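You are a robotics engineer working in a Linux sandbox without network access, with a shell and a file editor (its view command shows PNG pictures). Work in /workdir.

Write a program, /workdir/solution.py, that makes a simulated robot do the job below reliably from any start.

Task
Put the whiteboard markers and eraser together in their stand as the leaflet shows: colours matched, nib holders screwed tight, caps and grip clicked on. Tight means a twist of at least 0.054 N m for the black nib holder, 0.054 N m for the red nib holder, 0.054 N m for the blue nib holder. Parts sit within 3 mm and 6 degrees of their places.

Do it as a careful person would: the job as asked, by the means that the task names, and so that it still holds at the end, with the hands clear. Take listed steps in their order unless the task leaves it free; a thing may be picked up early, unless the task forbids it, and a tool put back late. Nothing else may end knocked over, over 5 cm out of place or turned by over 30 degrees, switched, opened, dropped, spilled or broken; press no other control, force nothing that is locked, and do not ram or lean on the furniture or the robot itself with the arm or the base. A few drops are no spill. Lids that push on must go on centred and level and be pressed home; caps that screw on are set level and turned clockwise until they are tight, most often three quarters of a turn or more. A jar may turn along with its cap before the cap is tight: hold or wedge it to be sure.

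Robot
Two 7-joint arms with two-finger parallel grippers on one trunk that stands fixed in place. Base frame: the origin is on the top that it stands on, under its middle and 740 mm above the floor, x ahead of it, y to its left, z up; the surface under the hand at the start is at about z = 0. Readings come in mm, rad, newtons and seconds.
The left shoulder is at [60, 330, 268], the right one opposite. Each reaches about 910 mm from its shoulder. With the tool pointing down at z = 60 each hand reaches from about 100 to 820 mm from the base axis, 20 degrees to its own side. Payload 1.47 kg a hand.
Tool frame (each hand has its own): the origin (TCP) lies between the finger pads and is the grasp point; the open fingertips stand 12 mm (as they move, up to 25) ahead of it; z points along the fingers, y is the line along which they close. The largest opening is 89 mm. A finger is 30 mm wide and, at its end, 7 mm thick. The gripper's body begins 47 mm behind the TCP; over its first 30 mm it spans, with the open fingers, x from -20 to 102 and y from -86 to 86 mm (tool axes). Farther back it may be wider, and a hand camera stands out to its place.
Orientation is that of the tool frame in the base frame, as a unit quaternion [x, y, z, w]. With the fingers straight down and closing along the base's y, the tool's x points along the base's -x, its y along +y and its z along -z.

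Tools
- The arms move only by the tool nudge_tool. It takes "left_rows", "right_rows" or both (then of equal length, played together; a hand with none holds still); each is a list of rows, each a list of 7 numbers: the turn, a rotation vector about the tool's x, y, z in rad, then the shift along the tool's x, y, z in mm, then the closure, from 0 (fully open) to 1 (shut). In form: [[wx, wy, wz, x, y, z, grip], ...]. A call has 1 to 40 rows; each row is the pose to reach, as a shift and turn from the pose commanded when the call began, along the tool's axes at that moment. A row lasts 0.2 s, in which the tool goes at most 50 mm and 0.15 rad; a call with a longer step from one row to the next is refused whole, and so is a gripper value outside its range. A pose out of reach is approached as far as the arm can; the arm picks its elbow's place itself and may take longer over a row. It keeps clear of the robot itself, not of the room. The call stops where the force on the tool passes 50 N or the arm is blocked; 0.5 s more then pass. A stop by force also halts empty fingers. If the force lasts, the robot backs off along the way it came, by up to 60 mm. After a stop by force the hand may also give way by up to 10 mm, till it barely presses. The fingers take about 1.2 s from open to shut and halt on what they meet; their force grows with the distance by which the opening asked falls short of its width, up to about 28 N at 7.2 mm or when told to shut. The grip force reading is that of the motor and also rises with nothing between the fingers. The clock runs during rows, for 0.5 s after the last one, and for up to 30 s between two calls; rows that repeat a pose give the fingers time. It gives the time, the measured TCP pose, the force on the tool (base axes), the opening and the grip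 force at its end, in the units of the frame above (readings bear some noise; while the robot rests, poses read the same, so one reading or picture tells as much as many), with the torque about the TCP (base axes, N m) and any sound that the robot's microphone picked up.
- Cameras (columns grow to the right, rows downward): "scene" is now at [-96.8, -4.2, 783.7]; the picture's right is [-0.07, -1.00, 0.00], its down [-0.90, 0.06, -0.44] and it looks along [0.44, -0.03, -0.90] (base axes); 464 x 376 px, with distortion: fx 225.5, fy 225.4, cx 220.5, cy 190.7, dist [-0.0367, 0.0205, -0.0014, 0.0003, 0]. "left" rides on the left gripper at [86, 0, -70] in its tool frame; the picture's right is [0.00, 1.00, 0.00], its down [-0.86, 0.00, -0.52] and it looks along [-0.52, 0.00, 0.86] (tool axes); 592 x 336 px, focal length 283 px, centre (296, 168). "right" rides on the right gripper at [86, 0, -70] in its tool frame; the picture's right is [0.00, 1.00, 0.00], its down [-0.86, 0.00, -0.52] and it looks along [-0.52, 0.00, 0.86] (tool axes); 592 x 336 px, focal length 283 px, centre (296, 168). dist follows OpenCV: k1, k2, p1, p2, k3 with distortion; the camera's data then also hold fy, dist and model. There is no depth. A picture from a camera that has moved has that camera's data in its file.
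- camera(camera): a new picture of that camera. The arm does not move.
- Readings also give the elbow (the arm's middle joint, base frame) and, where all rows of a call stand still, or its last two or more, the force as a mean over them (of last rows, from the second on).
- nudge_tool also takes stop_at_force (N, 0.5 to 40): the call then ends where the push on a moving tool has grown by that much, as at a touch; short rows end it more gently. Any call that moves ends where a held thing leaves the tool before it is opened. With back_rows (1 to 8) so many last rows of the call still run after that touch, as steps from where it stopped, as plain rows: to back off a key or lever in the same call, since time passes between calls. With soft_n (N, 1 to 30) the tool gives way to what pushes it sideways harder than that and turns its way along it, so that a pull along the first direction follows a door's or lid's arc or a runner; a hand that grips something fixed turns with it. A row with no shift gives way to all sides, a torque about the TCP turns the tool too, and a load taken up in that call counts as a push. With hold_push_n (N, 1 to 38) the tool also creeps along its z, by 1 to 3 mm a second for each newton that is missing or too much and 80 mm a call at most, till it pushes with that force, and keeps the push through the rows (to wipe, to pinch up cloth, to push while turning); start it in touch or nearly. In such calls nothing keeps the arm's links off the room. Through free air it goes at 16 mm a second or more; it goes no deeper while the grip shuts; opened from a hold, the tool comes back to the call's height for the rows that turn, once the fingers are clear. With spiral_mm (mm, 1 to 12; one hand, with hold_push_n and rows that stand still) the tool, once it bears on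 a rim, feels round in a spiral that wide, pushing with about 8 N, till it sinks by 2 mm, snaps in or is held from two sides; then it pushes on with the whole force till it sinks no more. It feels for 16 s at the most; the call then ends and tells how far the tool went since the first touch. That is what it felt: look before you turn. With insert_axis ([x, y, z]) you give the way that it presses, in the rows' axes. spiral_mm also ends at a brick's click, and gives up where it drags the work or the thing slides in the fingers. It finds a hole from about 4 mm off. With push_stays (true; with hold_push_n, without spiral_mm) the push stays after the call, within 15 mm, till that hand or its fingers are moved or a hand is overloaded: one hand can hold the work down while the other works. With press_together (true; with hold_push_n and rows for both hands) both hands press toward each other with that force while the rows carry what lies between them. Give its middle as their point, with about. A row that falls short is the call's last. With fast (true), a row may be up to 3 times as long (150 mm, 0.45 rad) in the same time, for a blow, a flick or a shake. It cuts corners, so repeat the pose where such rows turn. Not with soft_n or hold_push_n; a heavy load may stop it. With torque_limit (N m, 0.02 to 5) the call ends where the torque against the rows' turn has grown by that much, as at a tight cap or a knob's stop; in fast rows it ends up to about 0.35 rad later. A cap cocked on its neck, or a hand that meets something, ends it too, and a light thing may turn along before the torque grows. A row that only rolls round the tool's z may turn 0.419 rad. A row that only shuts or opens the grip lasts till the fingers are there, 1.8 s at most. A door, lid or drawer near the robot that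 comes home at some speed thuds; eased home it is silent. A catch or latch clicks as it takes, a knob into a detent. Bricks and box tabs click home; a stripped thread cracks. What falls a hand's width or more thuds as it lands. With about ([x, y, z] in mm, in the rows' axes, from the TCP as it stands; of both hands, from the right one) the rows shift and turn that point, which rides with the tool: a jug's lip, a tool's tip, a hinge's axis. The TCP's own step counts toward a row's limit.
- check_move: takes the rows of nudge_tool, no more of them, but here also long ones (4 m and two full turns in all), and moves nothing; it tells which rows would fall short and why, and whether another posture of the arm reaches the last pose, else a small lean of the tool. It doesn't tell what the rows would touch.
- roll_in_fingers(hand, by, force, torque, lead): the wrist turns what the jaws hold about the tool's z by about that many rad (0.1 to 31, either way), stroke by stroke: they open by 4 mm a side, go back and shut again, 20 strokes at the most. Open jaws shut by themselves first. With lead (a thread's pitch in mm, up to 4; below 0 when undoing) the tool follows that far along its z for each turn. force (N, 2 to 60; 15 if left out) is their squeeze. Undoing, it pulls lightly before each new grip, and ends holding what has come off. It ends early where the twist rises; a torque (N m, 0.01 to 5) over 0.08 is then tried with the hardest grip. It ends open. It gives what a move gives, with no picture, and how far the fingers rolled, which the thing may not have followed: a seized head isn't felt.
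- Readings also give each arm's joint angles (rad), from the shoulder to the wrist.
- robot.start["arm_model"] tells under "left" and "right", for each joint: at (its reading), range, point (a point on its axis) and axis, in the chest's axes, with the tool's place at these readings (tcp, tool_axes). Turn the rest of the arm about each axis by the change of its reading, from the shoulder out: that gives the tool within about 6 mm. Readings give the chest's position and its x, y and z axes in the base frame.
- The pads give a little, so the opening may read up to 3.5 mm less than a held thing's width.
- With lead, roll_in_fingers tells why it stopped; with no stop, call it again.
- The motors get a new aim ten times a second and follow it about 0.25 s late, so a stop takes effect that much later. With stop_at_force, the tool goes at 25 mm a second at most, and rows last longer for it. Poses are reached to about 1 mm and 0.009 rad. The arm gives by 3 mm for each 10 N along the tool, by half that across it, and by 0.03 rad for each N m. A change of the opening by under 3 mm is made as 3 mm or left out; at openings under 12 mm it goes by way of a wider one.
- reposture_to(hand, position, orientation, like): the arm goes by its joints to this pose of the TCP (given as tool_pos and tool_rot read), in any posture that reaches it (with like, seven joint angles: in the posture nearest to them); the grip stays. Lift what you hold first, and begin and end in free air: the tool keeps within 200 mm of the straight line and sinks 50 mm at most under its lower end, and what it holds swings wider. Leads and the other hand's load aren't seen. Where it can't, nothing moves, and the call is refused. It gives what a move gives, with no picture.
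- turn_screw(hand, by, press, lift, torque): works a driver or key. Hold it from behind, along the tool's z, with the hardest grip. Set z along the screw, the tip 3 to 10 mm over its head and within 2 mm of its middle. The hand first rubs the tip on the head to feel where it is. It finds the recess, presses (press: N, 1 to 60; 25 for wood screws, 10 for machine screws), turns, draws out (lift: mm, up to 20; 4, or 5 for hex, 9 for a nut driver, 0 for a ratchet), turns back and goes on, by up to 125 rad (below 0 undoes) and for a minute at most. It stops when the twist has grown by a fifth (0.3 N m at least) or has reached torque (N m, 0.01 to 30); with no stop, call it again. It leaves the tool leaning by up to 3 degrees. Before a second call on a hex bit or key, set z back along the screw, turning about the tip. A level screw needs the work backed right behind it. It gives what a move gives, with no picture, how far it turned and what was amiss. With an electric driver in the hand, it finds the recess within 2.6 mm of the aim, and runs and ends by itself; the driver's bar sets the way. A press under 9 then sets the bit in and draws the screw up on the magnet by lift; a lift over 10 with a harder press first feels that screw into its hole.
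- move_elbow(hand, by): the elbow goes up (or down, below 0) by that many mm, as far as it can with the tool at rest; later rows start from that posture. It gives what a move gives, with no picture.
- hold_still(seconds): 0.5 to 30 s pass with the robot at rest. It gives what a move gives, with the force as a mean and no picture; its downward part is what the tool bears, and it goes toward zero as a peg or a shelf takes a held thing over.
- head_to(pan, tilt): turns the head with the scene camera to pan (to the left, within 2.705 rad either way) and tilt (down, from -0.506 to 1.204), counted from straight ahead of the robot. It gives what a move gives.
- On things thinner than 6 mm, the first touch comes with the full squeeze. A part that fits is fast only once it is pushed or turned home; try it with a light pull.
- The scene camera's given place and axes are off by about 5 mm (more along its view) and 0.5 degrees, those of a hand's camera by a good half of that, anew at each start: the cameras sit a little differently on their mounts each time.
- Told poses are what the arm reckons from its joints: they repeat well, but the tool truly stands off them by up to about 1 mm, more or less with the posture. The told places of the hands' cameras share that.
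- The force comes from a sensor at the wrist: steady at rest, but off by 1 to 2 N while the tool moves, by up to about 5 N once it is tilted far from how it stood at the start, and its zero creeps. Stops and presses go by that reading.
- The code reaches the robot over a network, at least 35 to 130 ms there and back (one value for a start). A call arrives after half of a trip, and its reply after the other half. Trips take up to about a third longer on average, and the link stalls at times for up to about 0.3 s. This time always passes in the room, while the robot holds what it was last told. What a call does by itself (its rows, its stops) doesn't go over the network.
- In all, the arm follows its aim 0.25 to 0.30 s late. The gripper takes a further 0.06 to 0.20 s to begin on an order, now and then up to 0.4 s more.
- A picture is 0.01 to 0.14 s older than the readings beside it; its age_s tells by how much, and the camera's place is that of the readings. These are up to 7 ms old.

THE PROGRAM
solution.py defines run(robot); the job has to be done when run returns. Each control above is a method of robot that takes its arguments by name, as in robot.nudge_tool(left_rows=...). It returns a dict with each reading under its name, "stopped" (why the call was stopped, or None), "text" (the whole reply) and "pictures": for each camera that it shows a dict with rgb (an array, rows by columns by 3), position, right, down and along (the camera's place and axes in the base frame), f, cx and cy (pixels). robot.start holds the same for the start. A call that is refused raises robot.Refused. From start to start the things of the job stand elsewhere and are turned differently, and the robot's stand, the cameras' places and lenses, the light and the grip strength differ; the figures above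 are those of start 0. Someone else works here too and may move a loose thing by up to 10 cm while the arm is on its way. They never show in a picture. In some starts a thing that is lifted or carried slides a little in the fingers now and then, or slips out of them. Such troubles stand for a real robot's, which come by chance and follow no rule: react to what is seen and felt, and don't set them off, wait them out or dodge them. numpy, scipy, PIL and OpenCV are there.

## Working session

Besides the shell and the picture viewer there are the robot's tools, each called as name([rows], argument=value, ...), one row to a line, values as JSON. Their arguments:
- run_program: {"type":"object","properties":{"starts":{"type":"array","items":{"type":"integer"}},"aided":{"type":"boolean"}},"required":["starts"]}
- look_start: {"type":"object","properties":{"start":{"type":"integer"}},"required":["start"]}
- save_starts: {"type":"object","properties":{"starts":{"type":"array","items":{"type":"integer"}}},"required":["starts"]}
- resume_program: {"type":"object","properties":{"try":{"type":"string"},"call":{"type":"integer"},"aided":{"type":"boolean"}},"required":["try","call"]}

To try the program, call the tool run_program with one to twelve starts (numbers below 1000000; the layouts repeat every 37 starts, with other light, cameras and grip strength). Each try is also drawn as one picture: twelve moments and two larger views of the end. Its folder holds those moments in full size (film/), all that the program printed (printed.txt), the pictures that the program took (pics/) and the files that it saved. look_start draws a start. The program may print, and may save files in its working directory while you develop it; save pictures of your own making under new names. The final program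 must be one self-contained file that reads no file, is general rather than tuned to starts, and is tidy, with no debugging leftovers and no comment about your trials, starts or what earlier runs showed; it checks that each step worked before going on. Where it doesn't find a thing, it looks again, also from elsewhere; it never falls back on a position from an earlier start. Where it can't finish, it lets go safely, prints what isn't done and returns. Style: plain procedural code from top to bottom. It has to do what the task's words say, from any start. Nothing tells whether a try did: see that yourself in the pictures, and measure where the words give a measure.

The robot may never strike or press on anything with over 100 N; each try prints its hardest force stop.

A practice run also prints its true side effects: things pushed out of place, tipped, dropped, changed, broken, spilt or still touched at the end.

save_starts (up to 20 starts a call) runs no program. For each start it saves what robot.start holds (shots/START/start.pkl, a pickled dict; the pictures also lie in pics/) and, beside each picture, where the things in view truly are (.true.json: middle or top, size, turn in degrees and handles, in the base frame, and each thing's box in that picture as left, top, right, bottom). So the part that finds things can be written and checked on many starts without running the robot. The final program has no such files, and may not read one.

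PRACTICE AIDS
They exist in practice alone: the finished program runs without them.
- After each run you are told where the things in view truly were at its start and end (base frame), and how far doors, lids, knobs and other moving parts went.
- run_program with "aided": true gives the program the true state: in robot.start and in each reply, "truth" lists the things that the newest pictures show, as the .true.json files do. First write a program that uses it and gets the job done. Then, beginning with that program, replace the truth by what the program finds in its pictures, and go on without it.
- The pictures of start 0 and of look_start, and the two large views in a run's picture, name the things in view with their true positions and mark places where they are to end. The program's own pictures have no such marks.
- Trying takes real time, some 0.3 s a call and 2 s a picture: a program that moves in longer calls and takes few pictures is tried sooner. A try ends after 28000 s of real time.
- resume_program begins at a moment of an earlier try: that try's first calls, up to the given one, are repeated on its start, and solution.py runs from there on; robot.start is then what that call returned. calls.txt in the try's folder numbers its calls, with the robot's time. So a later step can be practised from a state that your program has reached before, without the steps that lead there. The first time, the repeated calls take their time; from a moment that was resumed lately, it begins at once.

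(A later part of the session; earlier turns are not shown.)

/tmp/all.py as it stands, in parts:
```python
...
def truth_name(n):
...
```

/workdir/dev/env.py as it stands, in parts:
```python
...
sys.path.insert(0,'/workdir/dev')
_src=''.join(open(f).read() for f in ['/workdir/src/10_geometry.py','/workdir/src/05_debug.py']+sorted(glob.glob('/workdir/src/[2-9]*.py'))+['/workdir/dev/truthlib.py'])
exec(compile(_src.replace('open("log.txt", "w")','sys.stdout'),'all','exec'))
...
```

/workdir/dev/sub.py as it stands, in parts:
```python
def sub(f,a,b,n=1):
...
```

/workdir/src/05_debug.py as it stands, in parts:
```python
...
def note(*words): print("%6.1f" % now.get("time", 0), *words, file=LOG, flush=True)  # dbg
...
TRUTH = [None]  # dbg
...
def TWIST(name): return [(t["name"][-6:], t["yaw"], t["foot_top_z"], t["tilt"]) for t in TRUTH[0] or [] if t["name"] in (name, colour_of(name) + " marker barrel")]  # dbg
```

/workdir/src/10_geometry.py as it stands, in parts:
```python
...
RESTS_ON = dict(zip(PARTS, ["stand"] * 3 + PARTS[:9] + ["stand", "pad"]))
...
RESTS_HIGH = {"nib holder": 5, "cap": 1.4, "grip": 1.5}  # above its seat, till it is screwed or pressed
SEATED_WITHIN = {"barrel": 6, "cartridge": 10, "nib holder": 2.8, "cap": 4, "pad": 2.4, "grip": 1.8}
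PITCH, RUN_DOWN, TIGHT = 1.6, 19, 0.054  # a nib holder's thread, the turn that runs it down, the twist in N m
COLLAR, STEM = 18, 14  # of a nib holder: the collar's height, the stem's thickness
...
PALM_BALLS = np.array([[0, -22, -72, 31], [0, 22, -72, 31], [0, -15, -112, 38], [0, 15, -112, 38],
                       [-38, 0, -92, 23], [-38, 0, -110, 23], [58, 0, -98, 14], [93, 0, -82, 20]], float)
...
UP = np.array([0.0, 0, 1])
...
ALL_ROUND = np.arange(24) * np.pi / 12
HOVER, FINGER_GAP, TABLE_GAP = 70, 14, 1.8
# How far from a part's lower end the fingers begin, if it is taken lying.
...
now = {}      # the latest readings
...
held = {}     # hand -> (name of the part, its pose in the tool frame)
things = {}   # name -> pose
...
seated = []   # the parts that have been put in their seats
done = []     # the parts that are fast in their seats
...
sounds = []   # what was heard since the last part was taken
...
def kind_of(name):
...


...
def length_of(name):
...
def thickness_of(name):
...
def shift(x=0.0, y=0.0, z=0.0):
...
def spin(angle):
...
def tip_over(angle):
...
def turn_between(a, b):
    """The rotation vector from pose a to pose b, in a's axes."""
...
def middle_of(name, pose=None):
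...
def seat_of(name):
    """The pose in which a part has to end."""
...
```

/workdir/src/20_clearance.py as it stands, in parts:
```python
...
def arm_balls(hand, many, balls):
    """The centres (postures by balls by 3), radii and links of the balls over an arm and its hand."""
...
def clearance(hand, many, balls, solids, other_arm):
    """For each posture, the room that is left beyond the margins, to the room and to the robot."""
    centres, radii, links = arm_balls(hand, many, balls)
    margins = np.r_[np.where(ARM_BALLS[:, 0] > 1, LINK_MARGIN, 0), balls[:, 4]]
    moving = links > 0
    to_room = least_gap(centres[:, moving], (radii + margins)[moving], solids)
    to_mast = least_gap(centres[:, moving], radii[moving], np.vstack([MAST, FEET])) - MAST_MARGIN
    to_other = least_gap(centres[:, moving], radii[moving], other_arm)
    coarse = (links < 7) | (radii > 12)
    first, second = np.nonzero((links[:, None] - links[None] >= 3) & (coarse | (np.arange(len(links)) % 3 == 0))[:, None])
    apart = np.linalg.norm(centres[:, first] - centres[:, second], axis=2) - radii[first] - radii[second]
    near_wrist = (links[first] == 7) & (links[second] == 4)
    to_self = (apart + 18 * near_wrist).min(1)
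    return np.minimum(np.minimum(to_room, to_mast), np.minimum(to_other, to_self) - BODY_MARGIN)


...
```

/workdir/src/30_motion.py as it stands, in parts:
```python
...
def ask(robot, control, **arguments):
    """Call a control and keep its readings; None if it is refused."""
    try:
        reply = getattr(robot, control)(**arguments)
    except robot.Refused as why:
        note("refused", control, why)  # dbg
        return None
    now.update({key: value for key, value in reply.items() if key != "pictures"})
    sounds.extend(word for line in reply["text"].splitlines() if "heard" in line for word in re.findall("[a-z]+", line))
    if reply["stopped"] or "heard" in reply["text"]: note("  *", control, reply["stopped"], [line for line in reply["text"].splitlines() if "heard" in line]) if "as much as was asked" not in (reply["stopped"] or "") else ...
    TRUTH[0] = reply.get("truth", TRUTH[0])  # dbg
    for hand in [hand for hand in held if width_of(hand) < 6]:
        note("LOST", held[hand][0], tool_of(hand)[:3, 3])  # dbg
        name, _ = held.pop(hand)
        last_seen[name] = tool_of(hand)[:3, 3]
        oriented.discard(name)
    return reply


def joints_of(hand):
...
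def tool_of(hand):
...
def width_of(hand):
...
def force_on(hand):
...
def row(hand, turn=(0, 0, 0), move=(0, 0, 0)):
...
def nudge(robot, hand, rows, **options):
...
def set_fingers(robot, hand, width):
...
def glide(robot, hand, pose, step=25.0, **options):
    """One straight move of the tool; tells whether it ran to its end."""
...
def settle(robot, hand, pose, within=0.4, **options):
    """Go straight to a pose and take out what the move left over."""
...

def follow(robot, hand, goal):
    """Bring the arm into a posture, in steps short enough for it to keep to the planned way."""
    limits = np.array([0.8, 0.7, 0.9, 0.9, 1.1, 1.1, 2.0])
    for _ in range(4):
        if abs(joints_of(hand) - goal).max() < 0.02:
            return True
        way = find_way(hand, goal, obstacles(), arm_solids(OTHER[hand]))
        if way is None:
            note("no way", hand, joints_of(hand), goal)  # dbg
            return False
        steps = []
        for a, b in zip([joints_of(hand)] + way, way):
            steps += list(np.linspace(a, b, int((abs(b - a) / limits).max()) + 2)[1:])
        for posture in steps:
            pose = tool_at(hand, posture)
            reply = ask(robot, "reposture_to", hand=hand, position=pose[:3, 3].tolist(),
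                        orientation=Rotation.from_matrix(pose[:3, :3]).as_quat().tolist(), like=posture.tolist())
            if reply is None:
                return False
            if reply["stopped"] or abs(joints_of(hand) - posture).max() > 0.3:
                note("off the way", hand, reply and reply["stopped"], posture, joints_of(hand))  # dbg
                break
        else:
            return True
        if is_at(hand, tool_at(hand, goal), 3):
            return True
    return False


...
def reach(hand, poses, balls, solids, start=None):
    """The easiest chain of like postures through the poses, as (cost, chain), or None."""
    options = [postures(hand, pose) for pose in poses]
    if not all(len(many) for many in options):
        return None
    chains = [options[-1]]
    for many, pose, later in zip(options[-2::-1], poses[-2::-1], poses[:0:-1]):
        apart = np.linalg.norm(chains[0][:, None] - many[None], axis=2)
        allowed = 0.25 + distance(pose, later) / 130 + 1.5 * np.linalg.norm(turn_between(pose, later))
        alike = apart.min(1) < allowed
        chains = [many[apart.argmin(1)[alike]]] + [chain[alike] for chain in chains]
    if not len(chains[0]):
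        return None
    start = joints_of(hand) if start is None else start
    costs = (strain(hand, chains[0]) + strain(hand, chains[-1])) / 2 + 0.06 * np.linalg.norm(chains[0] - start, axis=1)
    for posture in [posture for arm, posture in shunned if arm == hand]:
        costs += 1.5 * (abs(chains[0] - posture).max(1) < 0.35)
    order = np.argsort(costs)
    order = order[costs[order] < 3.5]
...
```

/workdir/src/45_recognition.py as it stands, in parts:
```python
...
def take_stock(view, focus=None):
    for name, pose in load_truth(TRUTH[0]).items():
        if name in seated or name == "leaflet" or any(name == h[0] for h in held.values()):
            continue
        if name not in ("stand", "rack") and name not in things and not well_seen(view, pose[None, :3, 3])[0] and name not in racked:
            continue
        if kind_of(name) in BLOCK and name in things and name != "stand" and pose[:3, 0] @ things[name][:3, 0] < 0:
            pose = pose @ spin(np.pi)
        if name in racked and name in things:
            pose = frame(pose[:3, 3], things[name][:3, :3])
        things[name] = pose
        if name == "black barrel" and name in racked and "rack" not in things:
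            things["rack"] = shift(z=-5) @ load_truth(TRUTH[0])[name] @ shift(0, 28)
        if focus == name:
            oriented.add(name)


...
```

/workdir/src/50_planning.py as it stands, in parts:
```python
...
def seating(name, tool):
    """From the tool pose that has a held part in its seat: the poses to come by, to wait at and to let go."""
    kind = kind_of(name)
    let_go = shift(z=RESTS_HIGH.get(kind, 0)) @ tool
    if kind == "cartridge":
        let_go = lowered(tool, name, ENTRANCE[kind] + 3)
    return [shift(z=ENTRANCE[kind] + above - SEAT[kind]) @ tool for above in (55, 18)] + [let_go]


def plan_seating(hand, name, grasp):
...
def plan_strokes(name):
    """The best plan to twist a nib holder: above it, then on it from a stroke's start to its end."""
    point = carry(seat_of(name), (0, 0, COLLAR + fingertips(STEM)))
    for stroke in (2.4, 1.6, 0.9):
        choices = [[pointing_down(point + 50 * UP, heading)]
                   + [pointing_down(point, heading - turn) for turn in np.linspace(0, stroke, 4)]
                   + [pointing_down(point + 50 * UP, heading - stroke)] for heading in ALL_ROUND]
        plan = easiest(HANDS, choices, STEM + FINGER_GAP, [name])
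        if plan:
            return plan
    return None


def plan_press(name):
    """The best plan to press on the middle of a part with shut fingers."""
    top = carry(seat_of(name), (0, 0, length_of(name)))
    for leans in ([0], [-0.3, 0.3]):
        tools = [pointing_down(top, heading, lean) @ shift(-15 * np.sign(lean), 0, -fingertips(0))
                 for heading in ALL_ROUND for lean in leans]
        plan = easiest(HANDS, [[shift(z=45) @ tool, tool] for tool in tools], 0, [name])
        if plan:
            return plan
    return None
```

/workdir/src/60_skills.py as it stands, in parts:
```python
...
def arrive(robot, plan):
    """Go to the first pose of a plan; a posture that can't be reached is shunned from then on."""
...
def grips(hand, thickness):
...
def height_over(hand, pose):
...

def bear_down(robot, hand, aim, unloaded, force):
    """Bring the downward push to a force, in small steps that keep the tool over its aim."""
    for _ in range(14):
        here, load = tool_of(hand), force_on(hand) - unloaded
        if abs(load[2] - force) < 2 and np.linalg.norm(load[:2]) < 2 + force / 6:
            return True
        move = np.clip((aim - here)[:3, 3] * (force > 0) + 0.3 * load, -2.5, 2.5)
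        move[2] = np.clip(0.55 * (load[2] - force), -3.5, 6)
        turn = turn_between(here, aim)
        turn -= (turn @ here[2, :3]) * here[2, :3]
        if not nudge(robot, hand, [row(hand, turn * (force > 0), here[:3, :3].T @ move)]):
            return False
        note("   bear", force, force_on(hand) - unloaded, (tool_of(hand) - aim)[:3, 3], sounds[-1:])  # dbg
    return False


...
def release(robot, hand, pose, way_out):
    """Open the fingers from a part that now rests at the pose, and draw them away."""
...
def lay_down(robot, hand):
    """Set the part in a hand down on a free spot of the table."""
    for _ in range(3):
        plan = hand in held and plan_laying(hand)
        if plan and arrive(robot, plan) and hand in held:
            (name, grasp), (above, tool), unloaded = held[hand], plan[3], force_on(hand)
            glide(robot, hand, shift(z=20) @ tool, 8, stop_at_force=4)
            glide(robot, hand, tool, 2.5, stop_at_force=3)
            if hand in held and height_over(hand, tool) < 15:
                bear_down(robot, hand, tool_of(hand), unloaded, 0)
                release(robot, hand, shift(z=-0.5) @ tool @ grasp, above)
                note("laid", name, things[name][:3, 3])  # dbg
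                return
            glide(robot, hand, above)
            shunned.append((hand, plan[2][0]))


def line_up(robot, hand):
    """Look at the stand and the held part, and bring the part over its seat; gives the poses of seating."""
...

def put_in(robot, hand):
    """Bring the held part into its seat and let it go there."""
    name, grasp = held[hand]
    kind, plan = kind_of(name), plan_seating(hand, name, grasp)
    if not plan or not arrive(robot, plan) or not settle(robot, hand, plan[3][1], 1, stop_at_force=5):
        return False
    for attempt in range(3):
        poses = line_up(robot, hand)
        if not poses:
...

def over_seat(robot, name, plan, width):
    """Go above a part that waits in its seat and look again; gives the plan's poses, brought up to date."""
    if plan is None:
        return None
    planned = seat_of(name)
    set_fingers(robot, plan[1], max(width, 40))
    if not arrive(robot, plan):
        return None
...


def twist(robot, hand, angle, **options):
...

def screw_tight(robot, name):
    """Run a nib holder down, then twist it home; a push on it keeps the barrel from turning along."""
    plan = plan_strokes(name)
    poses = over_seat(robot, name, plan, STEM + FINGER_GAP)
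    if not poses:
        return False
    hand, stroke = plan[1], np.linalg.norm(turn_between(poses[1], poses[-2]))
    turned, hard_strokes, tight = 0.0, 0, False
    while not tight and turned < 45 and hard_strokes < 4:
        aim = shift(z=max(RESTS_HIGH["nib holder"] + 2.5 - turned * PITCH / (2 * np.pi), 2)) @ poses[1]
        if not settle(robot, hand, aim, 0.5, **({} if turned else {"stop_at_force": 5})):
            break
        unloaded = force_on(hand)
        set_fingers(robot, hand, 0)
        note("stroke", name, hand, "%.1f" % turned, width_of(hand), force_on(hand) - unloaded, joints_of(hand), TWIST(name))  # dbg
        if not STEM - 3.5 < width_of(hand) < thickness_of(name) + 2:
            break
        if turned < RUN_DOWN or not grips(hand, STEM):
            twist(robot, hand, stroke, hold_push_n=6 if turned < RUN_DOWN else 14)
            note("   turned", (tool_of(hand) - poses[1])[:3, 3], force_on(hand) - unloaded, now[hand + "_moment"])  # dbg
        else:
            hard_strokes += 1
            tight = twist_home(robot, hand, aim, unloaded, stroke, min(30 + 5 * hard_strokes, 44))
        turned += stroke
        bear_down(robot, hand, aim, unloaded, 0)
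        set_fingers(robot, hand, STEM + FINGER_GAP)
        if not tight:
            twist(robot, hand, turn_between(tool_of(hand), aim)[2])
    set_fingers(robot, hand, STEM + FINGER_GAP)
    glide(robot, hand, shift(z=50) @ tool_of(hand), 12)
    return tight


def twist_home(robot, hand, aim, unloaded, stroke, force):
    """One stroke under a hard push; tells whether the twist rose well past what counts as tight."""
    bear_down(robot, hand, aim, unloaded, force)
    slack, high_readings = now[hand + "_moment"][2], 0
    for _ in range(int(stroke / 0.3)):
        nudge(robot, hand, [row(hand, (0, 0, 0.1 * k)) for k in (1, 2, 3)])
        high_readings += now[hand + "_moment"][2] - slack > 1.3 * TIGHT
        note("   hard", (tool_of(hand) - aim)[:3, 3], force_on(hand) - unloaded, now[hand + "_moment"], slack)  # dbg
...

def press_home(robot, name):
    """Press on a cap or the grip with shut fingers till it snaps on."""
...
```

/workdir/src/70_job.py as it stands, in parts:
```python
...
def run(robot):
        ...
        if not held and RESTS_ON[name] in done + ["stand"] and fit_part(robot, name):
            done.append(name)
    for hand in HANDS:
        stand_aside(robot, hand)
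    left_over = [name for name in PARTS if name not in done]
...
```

```bash
cd /workdir; python3 - <<'E'
exec(open('/workdir/dev/sub.py').read())
sub('60_skills.py','''def bear_down(robot, hand, aim, unloaded, force):
    """Bring the downward push to a force, in small steps that keep the tool over its aim."""
    for _ in range(14):
        here, load = tool_of(hand), force_on(hand) - unloaded
        if abs(load[2] - force) < 2 and np.linalg.norm(load[:2]) < 2 + force / 6:
            return True
        move = np.clip((aim - here)[:3, 3] * (force > 0) + 0.3 * load, -2.5, 2.5)
        move[2] = np.clip(0.55 * (load[2] - force), -3.5, 6)
        turn = turn_between(here, aim)
        turn -= (turn @ here[2, :3]) * here[2, :3]
        if not nudge(robot, hand, [row(hand, turn * (force > 0), here[:3, :3].T @ move)]):
            return False
        note("   bear", force, force_on(hand) - unloaded, (tool_of(hand) - aim)[:3, 3], sounds[-1:])  # dbg
    return False
''','''def bear(robot, hand, unloaded, push, aim=None):
    """Bring the tool's push to a force (base axes), in small steps that may keep it over an aim."""
    for _ in range(14):
        here, missing = tool_of(hand), push + force_on(hand) - unloaded
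        if abs(missing[2]) < 2 and np.linalg.norm(missing[:2]) < 2 + (aim is not None) * abs(push[2]) / 6:
            return
        target = here if aim is None else aim
        move = np.clip((target - here)[:3, 3] + 0.3 * missing, -2.5, 2.5)
        move[2] = np.clip(0.55 * missing[2], -4.5, 6)
        turn = turn_between(here, target)
        turn -= (turn @ here[2, :3]) * here[2, :3]
        nudge(robot, hand, [row(hand, turn, here[:3, :3].T @ move)])
        note("   bear", push, force_on(hand) - unloaded, (tool_of(hand) - target)[:3, 3], sounds[-1:])  # dbg


def ease_off(robot, hand, unloaded, aim=None):
    bear(robot, hand, unloaded, np.zeros(3), aim)
''')
sub('60_skills.py','''                bear_down(robot, hand, tool_of(hand), unloaded, 0)
                release''','''                ease_off(robot, hand, unloaded)
                release''')
s=open('src/60_skills.py').read()
a=s.index('def put_in'); b=s.index('def over_seat')
s=s[:a]+'''def lower_into_seat(robot, hand, let_go, entrance, reach_round):
    """Lower the held part till it rests, feeling for the way in if it meets a rim; tells whether it is in."""
    kind, unloaded = kind_of(held[hand][0]), force_on(hand)
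    hangs = kind == "cartridge"
    for force in (3.5, 6, 8, 8):
        before = height_over(hand, let_go)
        free = glide(robot, hand, shift(z=-before - (0 if hangs else 4)) @ tool_of(hand), 2.5, stop_at_force=force)
        height = height_over(hand, let_go)
        note("down", kind, force, free, (tool_of(hand) - let_go)[:3, 3], force_on(hand) - unloaded, width_of(hand))  # dbg
        if hand not in held or free or not SEATED_WITHIN[kind] < height < entrance + 4:
            break
        if before - height < 1.5 and height > entrance - 3 and reach_round:
            nudge(robot, hand, [row(hand)] * 2, hold_push_n=8, spiral_mm=reach_round,
                  insert_axis=(-tool_of(hand)[2, :3]).tolist())
            reach_round = 0
            note("spiral", kind, (tool_of(hand) - let_go)[:3, 3], force_on(hand) - unloaded, now["text"][-200:].replace("\\n", " "))  # dbg
        ease_off(robot, hand, unloaded)
    rests = not free or (force_on(hand) - unloaded)[2] > 1.5
    is_in = hand in held and height_over(hand, let_go) < SEATED_WITHIN[kind] and (rests or hangs)
    ease_off(robot, hand, unloaded)
    return is_in


def put_in(robot, hand):
    """Bring the held part into its seat and let it go there."""
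    name, grasp = held[hand]
    kind, plan = kind_of(name), plan_seating(hand, name, grasp)
    if not plan or not arrive(robot, plan) or not settle(robot, hand, plan[3][1], 1, stop_at_force=5):
        return False
    for attempt in range(3):
        poses = line_up(robot, hand)
        if not poses:
            return False
        high, above, let_go = poses
        gate = shift(z=5 - WAITS_ABOVE) @ above
        if settle(robot, hand, gate, 0.3, stop_at_force=4) and hand in held:
            note("gate", name, (tool_of(hand) - gate)[:3, 3])  # dbg
            if lower_into_seat(robot, hand, let_go, (above - let_go)[2, 3] - WAITS_ABOVE, 3 + attempt) and hand in held:
                release(robot, hand, shift(z=RESTS_HIGH.get(kind, 0)) @ seat_of(name), high)
                return True
        upside_down = kind == "cap" and attempt and height_over(hand, let_go) > 20
        settle(robot, hand, shift(z=-height_over(hand, above)) @ tool_of(hand), 1)
        if hand in held and upside_down:
            held[hand] = name, held[hand][1] @ shift(z=length_of(name)) @ tip_over(np.pi) @ spin(np.pi)
            break
    glide(robot, hand, high)
    return False


'''+s[b:]
a=s.index('def screw_tight'); b=s.index('def press_home')
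s=s[:a]+'''def screw_tight(robot, name):
    """Run a nib holder down under a light push, then twist it home."""
    plan = plan_strokes(name)
    poses = over_seat(robot, name, plan, STEM + FINGER_GAP)
    if not poses:
        return False
    hand, stroke = plan[1], sum(turn_between(a, b)[2] for a, b in zip(poses, poses[1:]))
    turned, hard_strokes, tight = 0.0, 0, False
    while not tight and turned < 2.5 * RUN_DOWN and hard_strokes < 4:
        aim = shift(z=max(RESTS_HIGH["nib holder"] + 2.5 - turned * PITCH / (2 * np.pi), 2)) @ poses[1]
        if not settle(robot, hand, aim, 0.5, **({} if turned else {"stop_at_force": 5})):
            break
        unloaded = force_on(hand)
        set_fingers(robot, hand, 0)
        note("stroke", name, hand, "%.1f of %.1f" % (turned, stroke), width_of(hand), force_on(hand) - unloaded, joints_of(hand), TWIST(name))  # dbg
        if not STEM - 3.5 < width_of(hand) < thickness_of(name) + 2:
            break
        if turned < RUN_DOWN or not grips(hand, STEM):
            twist(robot, hand, stroke, hold_push_n=6 if turned < RUN_DOWN else 14)
            note("   turned", (tool_of(hand) - poses[1])[:3, 3], force_on(hand) - unloaded, now[hand + "_moment"])  # dbg
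        else:
            hard_strokes += 1
            tight = twist_home(robot, hand, aim, unloaded, stroke, 7 + 2 * hard_strokes)
        turned += stroke
        ease_off(robot, hand, unloaded, aim)
        set_fingers(robot, hand, STEM + FINGER_GAP)
        if not tight:
            twist(robot, hand, -stroke)
    note("screwed", name, tight, TWIST(name))  # dbg
    set_fingers(robot, hand, STEM + FINGER_GAP)
    glide(robot, hand, shift(z=50) @ tool_of(hand), 12)
    return tight


def twist_home(robot, hand, aim, unloaded, stroke, wedge):
    """One stroke with the barrel wedged in its socket; tells whether the twist stayed well past tight.

    The push goes down and along the stand, toward its middle, where it can neither slide nor tip it.
    """
    slack, steps, high_readings = now[hand + "_moment"][2], int(stroke / 0.3), 0
    bear(robot, hand, unloaded, -30 * UP, aim)
    for _ in range(steps):
        bear(robot, hand, unloaded, wedge * things["stand"][:3, 0] - 32 * UP)
        twist(robot, hand, stroke / steps)
        high_readings = (high_readings + 1) * (now[hand + "_moment"][2] - slack > 1.45 * TIGHT)
        note("   hard", (tool_of(hand) - aim)[:3, 3], force_on(hand) - unloaded, now[hand + "_moment"], slack, TWIST(seated[-1]))  # dbg
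        if high_readings == 3:
            break
    bear(robot, hand, unloaded, -30 * UP)
    return high_readings == 3


'''+s[b:]
open('src/60_skills.py','w').write(s)
sub('60_skills.py','''            bear_down(robot, hand, aim, unloaded, force)
            if snapped:
                break
    bear_down(robot, hand, aim, unloaded, 0)
''','''            bear(robot, hand, unloaded, -force * UP, aim)
            if snapped:
                break
    ease_off(robot, hand, unloaded, aim)
''')
sub('50_planning.py','for above in (55, 18)]','for above in (55, WAITS_ABOVE)]')
sub('10_geometry.py','HOVER, FINGER_GAP, TABLE_GAP = 70, 14, 1.8','HOVER, WAITS_ABOVE, FINGER_GAP, TABLE_GAP = 70, 18, 14, 1.8')
sub('10_geometry.py','PITCH, RUN_DOWN, TIGHT = 1.6, 19,','PITCH, RUN_DOWN, TIGHT = 1.6, 20,')
sub('50_planning.py','for stroke in (2.4, 1.6, 0.9):','for stroke in (4.1, 2.9, 2.1, 1.3):')
sub('50_planning.py','np.linspace(0, stroke, 4)]','np.linspace(0, stroke, int(stroke / 0.7) + 2)]')
sub('50_planning.py','for tool in tools], 0, [name])','for tool in tools], 0, [name, RESTS_ON[name]])')
sub('30_motion.py','''def follow(robot, hand, goal):''','''def apart(hand, first, second):
    """The farthest that any part of an arm is from its place in another posture."""
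    centres = arm_balls(hand, np.array([first, second]), PALM_BALLS)[0]
    return np.linalg.norm(centres[0] - centres[1], axis=1).max()


def follow(robot, hand, goal):''')
sub('30_motion.py','if abs(joints_of(hand) - goal).max() < 0.02:','if apart(hand, joints_of(hand), goal) < 8:')
sub('30_motion.py','abs(joints_of(hand) - posture).max() > 0.3:\n                note','apart(hand, joints_of(hand), posture) > 45:\n                note')
sub('30_motion.py','''        apart = np.linalg.norm(chains[0][:, None] - many[None], axis=2)''','''        change = np.linalg.norm(chains[0][:, None] - many[None], axis=2)''')
sub('30_motion.py','''        alike = apart.min(1) < allowed
        chains = [many[apart.argmin(1)[alike]]]''','''        alike = change.min(1) < allowed
        chains = [many[change.argmin(1)[alike]]]''')
sub('20_clearance.py','''    apart = np.linalg.norm(centres[:, first]''','''    between = np.linalg.norm(centres[:, first]''')
sub('20_clearance.py','(apart + 18','(between + 18')
sub('30_motion.py','''    for hand in [hand for hand in held if width_of(hand) < 6]:''','''    for hand in held: note("      hold", held[hand][0], HOLD(hand), control) if HOLD(hand) else 0  # dbg
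    for hand in [hand for hand in held if width_of(hand) < 6]:''')
sub('70_job.py','''            done.append(name)
''','''            done.append(name)
            things[name] = seat_of(name)
''')
sub('45_recognition.py','''        if focus == name:''','''        if name == "stand":
            for part in seated:
                things[part] = shift(z=0 if part in done else RESTS_HIGH.get(kind_of(part), 0)) @ seat_of(part)
        if focus == name:''')
open('src/05_debug.py','a').write('''def HOLD(hand):  # dbg
    name, grasp = held[hand]; mine = tool_of(hand) @ grasp  # dbg
    for t in [t for t in TRUTH[0] or [] if truth_name(t["name"]) == name]:  # dbg
        off = tool_of(hand)[:3, :3].T @ (np.array(t["centre"]) - middle_of(name, mine)); tilt = t["tilt"] - np.degrees(np.arccos(np.clip(mine[2, 2], -1, 1)))  # dbg
        if np.linalg.norm(off) > 3 or abs(tilt) > 3.5: return "%s %.0f w %.1f" % (off, tilt, width_of(hand))  # dbg
''')
E
dev/build.sh; timeout 550 python3 dev/t_plan.py "[0,2,5]" | tail -30
```

```text
1579 solution.py
0 [NOSCREW True] [NOSCREW True] *blue nib holder(move r 0.0 0.6 -> 1.8 4s) [NOSCREW True] 23s
2 [NOSCREW True] [NOSCREW True] [NOSCREW True] 21s
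5 [NOSCREW True] [NOSCREW True] blue nib holder:l0.6/2.8 [NOSCREW True] 23s
```

```bash
cd /workdir; cat dev/t_plan.py
```

```text
exec(open('/workdir/dev/env.py').read())
R=pickle.load(open('/workdir/dev/rooms.pkl','rb'))
ORDER=[c+' '+k for k in PROFILE for c in COLOURS]+['pad','grip']
def setup(s):
    st=start(s);things.update(load_truth(layout(s).values()));things.setdefault('leaflet',R[s][0]);room.update(R[s][1])
    if 'rack' not in things:
        b=things['black barrel'];things['rack']=shift(z=-5)@b@shift(0,28)
    racked[:]=ORDER[:6]
    for h in HANDS: now[h+'_joint angles']=rest_postures(h)[0];opening[h]=88
if __name__=='__main__':
  for s in eval(sys.argv[1]):
    setup(s);out=[];t=time.time()
    for n in ORDER:
        if n not in things: things[n]=seat_of(n);continue
        p=plan_pick(n)
        if p:
            if p[0]>3: out.append('%s:%s%.1f/%.1f'%(n,p[1][0],CHOICE[0][0],CHOICE[0][1]+CHOICE[0][2]))
        else:
            p=plan_pick(n,False);c=CHOICE[0]
            if p:
                held[p[1]]=n,inverse(p[3][1])@things.pop(n);t1=time.time();q=plan_laying(p[1]);held.clear()
                out.append('*%s(move %s %.1f %.1f -> %s %.0fs)'%(n,p[1][0],c[0],c[1],q and round(q[0],1),time.time()-t1))
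            else: out.append('**%s(NOPICK)'%n)
        things[n]=seat_of(n)
        if kind_of(n)=='nib holder':
            p=plan_strokes(n)
            if not p or np.linalg.norm(turn_between(p[3][1],p[3][-1]))<2.3: out.append('[NOSCREW %s]'%bool(p))
        if kind_of(n) in('cap','grip'):
            p=plan_press(n)
            if not p or p[3][0][2,2]>-.99: out.append('[NOPRESS %s]'%bool(p))
    print(s,' '.join(out),'%.0fs'%(time.time()-t),flush=True)
```

```bash
cd /workdir; sed -i 's/np.linalg.norm(turn_between(p\[3\]\[1\],p\[3\]\[-1\]))<2.3/len(p[3])<9/' dev/t_plan.py
```

```text
(no output)
```

run_program(starts=[0,5,8], aided=true)

```text
start 0: the program ran to its end; ended at 996 s after 709 calls; force stops 0; side effects: refill red cap is still touched; picture: runs/019_start0/film.png
truly, at the start (base frame, mm): marker stand middle [263.0, 111.0, 18.0], turned -89.0 degrees; black marker barrel middle [381.0, 279.0, 48.0], turned -75.0 degrees; black ink cartridge middle [449.0, 240.0, 49.0], turned -75.0 degrees; red marker barrel middle [395.0, 226.0, 48.0], turned -75.0 degrees; red ink cartridge middle [421.0, 346.0, 49.0], turned -75.0 degrees; blue marker barrel middle [367.0, 332.0, 48.0], turned -75.0 degrees; blue ink cartridge middle [435.0, 293.0, 49.0], turned -75.0 degrees; felt pad middle [129.0, -101.0, 9.0], turned 80.0 degrees; black nib holder middle [146.0, -236.0, 9.0], turned 98.0 degrees; black marker cap middle [279.0, -305.0, 11.0], turned 8.0 degrees; red nib holder middle [446.0, -70.0, 9.0], turned -115.0 degrees; red marker cap middle [317.0, -255.0, 11.0], turned -162.0 degrees; blue nib holder middle [360.0, 121.0, 9.0], turned -158.0 degrees; blue marker cap middle [349.0, -135.0, 11.0], turned -74.0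 degrees; eraser grip middle [451.0, 40.0, 10.0], turned 69.0 degrees; refill rack middle [408.0, 286.0, 15.0], turned -75.0 degrees
truly, at the end (base frame, mm): marker stand middle [264.0, 111.0, 18.0], turned -89.0 degrees; black marker barrel middle [269.0, 231.0, 51.0], turned 119.0 degrees; red marker barrel middle [271.0, 174.0, 51.0], turned 97.0 degrees; blue marker barrel middle [271.0, 115.0, 51.0], turned -105.0 degrees; blue ink cartridge middle [272.0, 115.0, 56.0], turned -104.0 degrees; felt pad middle [266.0, 23.0, 40.0], turned 91.0 degrees; black marker cap middle [269.0, 231.0, 123.0], turned 31.0 degrees; red nib holder middle [271.0, 174.0, 110.0], turned 130.0 degrees; red marker cap middle [42.0, -881.0, 339.0], turned -97.0 degrees; blue nib holder middle [322.0, 87.0, 9.0], turned 140.0 degrees; blue marker cap middle [349.0, -135.0, 11.0], turned -74.0 degrees; eraser grip middle [266.0, 23.0, 55.0], turned 91.0 degrees
Not done: blue nib holder, red cap, blue cap

start 5: the program ran to its end; ended at 1091 s after 676 calls; force stops 0; side effects: none; picture: runs/019_start5/film.png
truly, at the start (base frame, mm): marker stand middle [166.0, 21.0, 18.0], turned 64.0 degrees; black marker barrel middle [374.0, 229.0, 48.0], turned -86.0 degrees; black ink cartridge middle [434.0, 178.0, 49.0], turned -86.0 degrees; red marker barrel middle [378.0, 174.0, 48.0], turned -86.0 degrees; red ink cartridge middle [426.0, 288.0, 49.0], turned -86.0 degrees; blue marker barrel middle [370.0, 284.0, 48.0], turned -86.0 degrees; blue ink cartridge middle [430.0, 233.0, 49.0], turned -86.0 degrees; felt pad middle [331.0, -21.0, 9.0], turned 79.0 degrees; black nib holder middle [328.0, -121.0, 9.0], turned -152.0 degrees; black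 marker cap middle [235.0, -174.0, 11.0], turned -160.0 degrees; red nib holder middle [410.0, 85.0, 9.0], turned 120.0 degrees; red marker cap middle [362.0, -292.0, 11.0], turned 135.0 degrees; blue nib holder middle [254.0, -328.0, 9.0], turned -148.0 degrees; blue marker cap middle [298.0, -229.0, 11.0], turned 43.0 degrees; eraser grip middle [477.0, -219.0, 10.0], turned 22.0 degrees; refill rack middle [402.0, 231.0, 15.0], turned -86.0 degrees
truly, at the end (base frame, mm): marker stand middle [166.0, 21.0, 18.0], turned 64.0 degrees; black marker barrel middle [107.0, -83.0, 51.0], turned 32.0 degrees; red marker barrel middle [132.0, -31.0, 51.0], turned 52.0 degrees; blue marker barrel middle [157.0, 21.0, 51.0], turned -131.0 degrees; blue ink cartridge middle [157.0, 21.0, 56.0], turned -143.0 degrees; felt pad middle [205.0, 100.0, 40.0], turned 64.0 degrees; black nib holder middle [107.0, -83.0, 110.0], turned -170.0 degrees; black marker cap middle [107.0, -83.0, 123.0], turned 6.0 degrees; red nib holder middle [132.0, -31.0, 110.0], turned -159.0 degrees; red marker cap middle [132.0, -31.0, 123.0], turned -7.0 degrees; blue nib holder middle [185.0, -8.0, 45.0], turned 143.0 degrees; blue marker cap middle [298.0, -229.0, 11.0], turned 43.0 degrees; eraser grip middle [205.0, 100.0, 55.0], turned 64.0 degrees
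Not done: blue nib holder, blue cap

start 8: the program ran to its end; ended at 1261 s after 803 calls; force stops 0; side effects: none; picture: runs/019_start8/film.png
truly, at the start (base frame, mm): marker stand middle [458.0, -174.0, 18.0], turned -172.0 degrees; black marker barrel middle [182.0, 310.0, 48.0], turned -65.0 degrees; black ink cartridge middle [257.0, 284.0, 49.0], turned -65.0 degrees; red marker barrel middle [206.0, 261.0, 48.0], turned -65.0 degrees; red ink cartridge middle [210.0, 384.0, 49.0], turned -65.0 degrees; blue marker barrel middle [159.0, 360.0, 48.0], turned -65.0 degrees; blue ink cartridge middle [233.0, 334.0, 49.0], turned -65.0 degrees; felt pad middle [376.0, 86.0, 9.0], turned 21.0 degrees; black nib holder middle [165.0, -281.0, 9.0], turned 75.0 degrees; black marker cap middle [80.0, -177.0, 11.0], turned 26.0 degrees; red nib holder middle [211.0, 47.0, 9.0], turned -176.0 degrees; red marker cap middle [199.0, -18.0, 11.0], turned 114.0 degrees; blue nib holder middle [2.0, -85.0, 9.0], turned 142.0 degrees; blue marker cap middle [131.0, 168.0, 11.0], turned -109.0 degrees; eraser grip middle [304.0, -303.0, 10.0], turned -11.0 degrees; leaflet middle [582.0, 139.0, 133.0], turned -89.0 degrees
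truly, at the end (base frame, mm): marker stand middle [453.0, -171.0, 18.0], turned -172.0 degrees; black marker barrel middle [573.0, -163.0, 51.0], turned -107.0 degrees; black ink cartridge middle [609.0, -268.0, 6.0], turned -152.0 degrees; red marker barrel middle [516.0, -171.0, 51.0], turned 29.0 degrees; red ink cartridge middle [532.0, -139.0, 42.0], turned 109.0 degrees; blue marker barrel middle [458.0, -178.0, 51.0], turned -76.0 degrees; felt pad middle [365.0, -182.0, 40.0], turned -172.0 degrees; black nib holder middle [165.0, -281.0, 9.0], turned 75.0 degrees; black marker cap middle [80.0, -177.0, 11.0], turned 26.0 degrees; red marker cap middle [516.0, -171.0, 123.0], turned -157.0 degrees; blue nib holder middle [458.0, -178.0, 110.0], turned 123.0 degrees; blue marker cap middle [458.0, -178.0, 123.0], turned 113.0 degrees; eraser grip middle [365.0, -182.0, 55.0], turned 8.0 degrees
Not done: black nib holder, black cap
```

```bash
cd /workdir; cat > dev/lg.sh <<'E'
#!/bin/bash
# lg.sh run start from to [extra-exclude]
awk -v a=${3:-0} -v b=${4:-99999} '$1>=a && $1<=b' /workdir/runs/$1_start$2/log.txt | grep -v "^ *[0-9.]* *\(${5:-bear\|hard\|turned\|stroke\|picture\|gate}\)" | sed 's/np.float64//g; s/  */ /g' | cut -c1-190
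E
chmod +x dev/lg.sh; dev/lg.sh 019 0 0 2000 "bear\|hard\|turned\|stroke\|picture\|gate\|=====" | awk '{k=$2 $3 $4; if(k==p && ($2=="hold"||$2=="find")){n++; next} if(n) print "   (+" n ")"; n=0; p=k; print}' | head -150
```

```text
 0.0 calibrate left 0.94 [ 2.59 2.31 -2.39]
 0.0 calibrate right 0.95 [ 3.86 1.41 -4.35]
 0.0 leaflet 0.81
 0.0 find 16 stand spot [325. 0. 10.] unseen 1793
 9.6 find 3 black nib holder spot [250. 125. 10.] unseen 1580
   (+3)
 11.7 find 1 black nib holder spot [325. 225. 10.] unseen 1380
   (+7)
 26.3 refused reposture_to it found no way there; nothing moved
 26.3 not arrived right [ 0.81 0.19 0.64 1.76 0.13 0.95 -0.73] [ 0.2 0.11 0.07 1.83 0. 1.2 -1.29]
 26.3 find 1 black nib holder spot [200. 50. 10.] unseen 970
   (+2)
 31.3 plan black barrel right (0.45, (0.3), (0.12))
 45.7 gripped black barrel right 20.8 [ 0.09 -0.16 0.06] [-1. 0.3 0.3]
 55.6 down barrel 3.5 False [ 0.94 -0.2 27.56] [-0.2 -0.2 1.4] 20.8
 56.9 down barrel 6 False [ 0.74 0. 27.56] [ 0. -0.1 1.2] 20.8
 67.1 spiral barrel [ 6.24 -4.2 27.26] [ 0.4 -1. 7. ] ] the right tool went since the first touch: [5.6, -4.5, -0.4] chest position: [0.1, -0.1, 267.9] chest axes: [[1.0, 0.0, 0.0001], [0.0,
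 70.1 down barrel 8 False [ 4.94 -5.3 27.36] [-0.3 -0.1 0.9] 20.8
 71.4 down barrel 8 False [ 5.14 -6. 27.26] [-0.3 -0.3 1.4] 20.8
 77.6 down barrel 3.5 False [ 0.76 -0.19 26.46] [ 0.3 -0.3 0.6] 20.8
 78.8 down barrel 6 False [ 0.76 -0.19 26.46] [-0.1 -0.5 0.5] 20.8
 82.9 * nudge_tool stopped in row 2 (right hand): it sank and bears again, or is held from two sides; the commanded pose is now the measured one []
 82.9 spiral barrel [ 0.36 -0.99 -0.74] [-0.5 -0.1 0.8] 0, 0.0], [0.0, 1.0, 0.0], [0.0, 0.0, 1.0]] head pan, tilt: [-0.065, 1.119] stopped in row 2 (right hand): it sank and bears again, or 
 83.9 down barrel 8 True [ 0.26 -0.69 -0.74] [-1.4 -2.1 5.5] 20.8
 87.9 plan red barrel right (0.0, (0.33), (0.08))
 99.5 gripped red barrel right 20.4 [ 0.1 -0.3 -0.2] [-0.2 0.3 0. ]
 109.5 down barrel 3.5 False [-0.22 -0.33 26.8 ] [-0.2 0. 0.1] 20.4
 110.6 down barrel 6 False [-0.22 -0.33 26.8 ] [-0.4 -0.1 0.3] 20.4
 121.7 * nudge_tool stopped in row 2 (right hand): it sank and bears again, or is held from two sides; the commanded pose is now the measured one []
 121.7 spiral barrel [-2.22 -0.13 -0.7 ] [0. 0.1 1.2] 0, 0.0], [0.0, 1.0, 0.0], [0.0, 0.0, 1.0]] head pan, tilt: [-0.065, 1.119] stopped in row 2 (right hand): it sank and bears again, or is
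 122.7 down barrel 8 True [-2.12 0.17 -0.7 ] [-0.9 -2.5 6.3] 20.4
 126.6 plan blue barrel left (0.0, (0.37), (0.41))
 153.5 gripped blue barrel left 20.4 [ 0.1 -0.1 -0.4] [ 0.3 -0.3 0.3]
 164.8 down barrel 3.5 False [ 0.67 -0.04 23.7 ] [-0.3 0.3 0.7] 20.4
 165.9 down barrel 6 False [ 0.77 -0.04 23.4 ] [-0.2 -0.1 0.2] 20.4
 169.0 down barrel 8 False [ 0.67 0.16 -0.2 ] [-0.2 0.3 0.7] 20.4
 172.1 plan black cartridge left (0.0, (0.08), (0.64))
 182.7 gripped black cartridge left 12.0 [-0.4 0.2 -0.44] [ 0.3 -0.4 0.3]
 199.1 down cartridge 3.5 True [ 0.1 0.58 -0.74] [-0.3 -0.1 0. ] 12.0
 203.0 plan red cartridge left (0.0, (0.11), (0.46))
 215.3 gripped red cartridge left 12.0 [ 0. -0.8 0.16] [-0.1 -0.4 -0.1]
 230.1 down cartridge 3.5 True [-0.02 -0.23 0.16] [0.5 0.1 0. ] 12.0
 234.0 plan blue cartridge left (0.0, (0.09), (0.35))
 243.3 gripped blue cartridge left 12.0 [-0.3 0.4 -0.04] [ 0.2 -0.1 0. ]
 260.8 down cartridge 3.5 True [ 0.27 0.16 -0.64] [ 0.1 -0.4 0.3] 12.0
 264.8 find 1 black nib holder spot [325. -75. 10.] unseen 1694
   (+4)
 287.6 plan black nib holder right (0.0, (0.83), (0.76))
 302.4 gripped black nib holder right 20.8 [ 0.55 -0.39 -0.31] [ 0.7 0.1 -0.1]
 309.8 hold black nib holder [ 2.74 0.64 -1.68] 2 w 20.8 reposture_to
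   (+1)
 316.9 down nib holder 3.5 False [ 0.74 0.86 -1.22] [-0.4 -0.2 -0.1] 20.8
 429.9 screwed black nib holder True [('barrel', 119.0, [8.0, 94.0], 0), ('holder', 104.0, [88.0, 132.0], 0)]
 431.5 plan red nib holder right (0.0, (0.68), (0.7))
 446.9 gripped red nib holder right 21.2 [-0.24 0.12 -0.31] [-0.9 0. 0.8]
 451.9 hold red nib holder [ 3.03 -0.99 -0.85] 1 w 21.2 reposture_to
   (+7)
 462.7 down nib holder 3.5 False [-0.01 0.91 -2.92] [ 0. -0.4 0.9] 21.2
 567.1 screwed red nib holder True [('barrel', 97.0, [8.0, 94.0], 0), ('holder', 130.0, [88.0, 132.0], 0)]
 568.7 plan blue nib holder None (0.0, (0.68), (0.7))
 579.0 gripped blue nib holder right 25.2 [-0.44 -0.1 0.4 ] [0.4 0.5 0.3]
 582.0 find 1 blue nib holder spot [400. 100. 10.] unseen 1701
 585.8 plan blue nib holder None (0, (0.42), (0.42))
 592.8 touched blue nib holder [ 1.14 1.11 17.9 ] [0.4 0.1 0.1]
 595.1 find 1 blue nib holder spot [400. 100. 10.] unseen 1701
 601.4 plan blue nib holder None (0, (0.39), (0.39))
 609.2 gripped blue nib holder right 25.6 [0.14 0.18 0.2 ] [ 0. -0.1 0.6]
 611.9 find 1 blue nib holder spot [400. 75. 10.] unseen 1701
 618.0 plan blue nib holder None (0, (0.35), (0.35))
 627.9 gripped blue nib holder right 17.2 [-0.21 -0.28 -0.6 ] [ 0.2 0.2 -0.2]
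 630.8 find 1 blue nib holder spot [375. 50. 10.] unseen 1701
 634.8 plan blue nib holder None (0, (0.37), (0.37))
 642.2 touched blue nib holder [ 0.71 1.2 19. ] [0.1 0. 0.1]
 644.6 find 1 blue nib holder spot [400. 75. 10.] unseen 1701
 648.7 plan blue nib holder None (0, (0.37), (0.37))
 656.1 touched blue nib holder [ 0.07 0.66 19.3 ] [0. 0.5 0. ]
 658.5 find 1 blue nib holder spot [375. 0. 10.] unseen 1701
 662.6 plan blue nib holder None (0, (0.37), (0.37))
 670.2 touched blue nib holder [ 1.8 0.73 17.9 ] [ 0.2 0.1 -0.2]
 672.6 find 1 blue nib holder spot [400. 25. 10.] unseen 1703
 676.6 plan blue nib holder None (0, (0.38), (0.38))
 684.0 touched blue nib holder [ 0.24 0.3 18.3 ] [0.1 0.4 0. ]
 691.1 plan black cap left (0.6, (0.99), (0.79))
 722.4 gripped black cap left 20.8 [-0.26 0.04 -0.42] [ 0. -0.4 0. ]
 739.2 down cap 3.5 False [-0.24 -0.87 0.01] [0. 0.3 1.1] 20.8
 765.8 press black cap [-0.1 0.48 0.9 ] [-0.4 -0.3 3.1]
 769.7 * nudge_tool None ['heard: snap']
 781.5 plan red cap right (0.0, (0.27), (0.51))
 788.8 touched red cap [ 0.5 0.2 11.39] [ 0.3 0.2 -0.9]
 791.1 find 1 red cap spot [ 350. -300. 10.] unseen 1704
 795.0 plan red cap right (0.0, (0.27), (0.51))
 803.9 touched red cap [ 0.2 0. 10.49] [ 0.2 0.5 -0.6]
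 807.0 find 1 red cap spot [ 350. -300. 10.] unseen 1704
 810.9 plan red cap right (0.0, (0.27), (0.51))
 821.0 touched red cap [-0.31 0.2 11.09] [ 0.5 0.4 -0.5]
 823.3 find 1 red cap spot [ 350. -300. 10.] unseen 1704
 827.2 plan red cap right (0.0, (0.27), (0.51))
 836.7 touched red cap [ 0.19 -0.5 12.39] [0.6 0.4 0.3]
 839.0 find 1 red cap spot [ 350. -300. 10.] unseen 1704
 842.9 plan red cap right (0.0, (0.27), (0.51))
 850.9 touched red cap [1.09 0.1 9.39] [ 0.1 0.2 -0.6]
 853.2 find 1 red cap spot [ 350. -300. 10.] unseen 1704
 859.4 plan red cap right (0.0, (0.27), (0.5))
 870.4 touched red cap [ 0.19 -0.5 11.29] [ 0.3 0. -1.2]
 872.7 find 1 red cap spot [ 350. -225. 10.] unseen 1704
 876.8 plan red cap right (0.0, (0.29), (0.53))
 889.8 gripped red cap right 35.6 [-0.21 0.4 -0.11] [ 0.4 0.5 -0.8]
 892.9 find 1 red cap spot [ 350. -225. 10.] unseen 1704
 896.4 plan red cap right (0.0, (0.28), (0.52))
 905.0 touched red cap [ 0.59 0.1 10.39] [ 0.2 0.4 -0.6]
 908.1 plan pad left (0.0, (0.38), (0.51))
 928.5 gripped pad left 44.0 [-0.1 0.1 -0.07] [-0.1 -0.1 0. ]
 939.0 down pad 3.5 False [-0.24 -0.01 -0.37] [ 0.1 -0.1 0.9] 44.0
 941.9 plan grip left (0.0, (0.26), (0.17))
 954.1 gripped grip left 44.0 [-0.1 0.3 -0.27] [ 0.2 -0.2 0. ]
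 964.1 down grip 3.5 False [ 0.36 -0.51 -0.07] [0.2 0.3 1. ] 44.0
 978.5 press grip [0.16 0.09 0.8 ] [-0.1 0.4 0.8]
 983.1 * nudge_tool None ['heard: snap']
```

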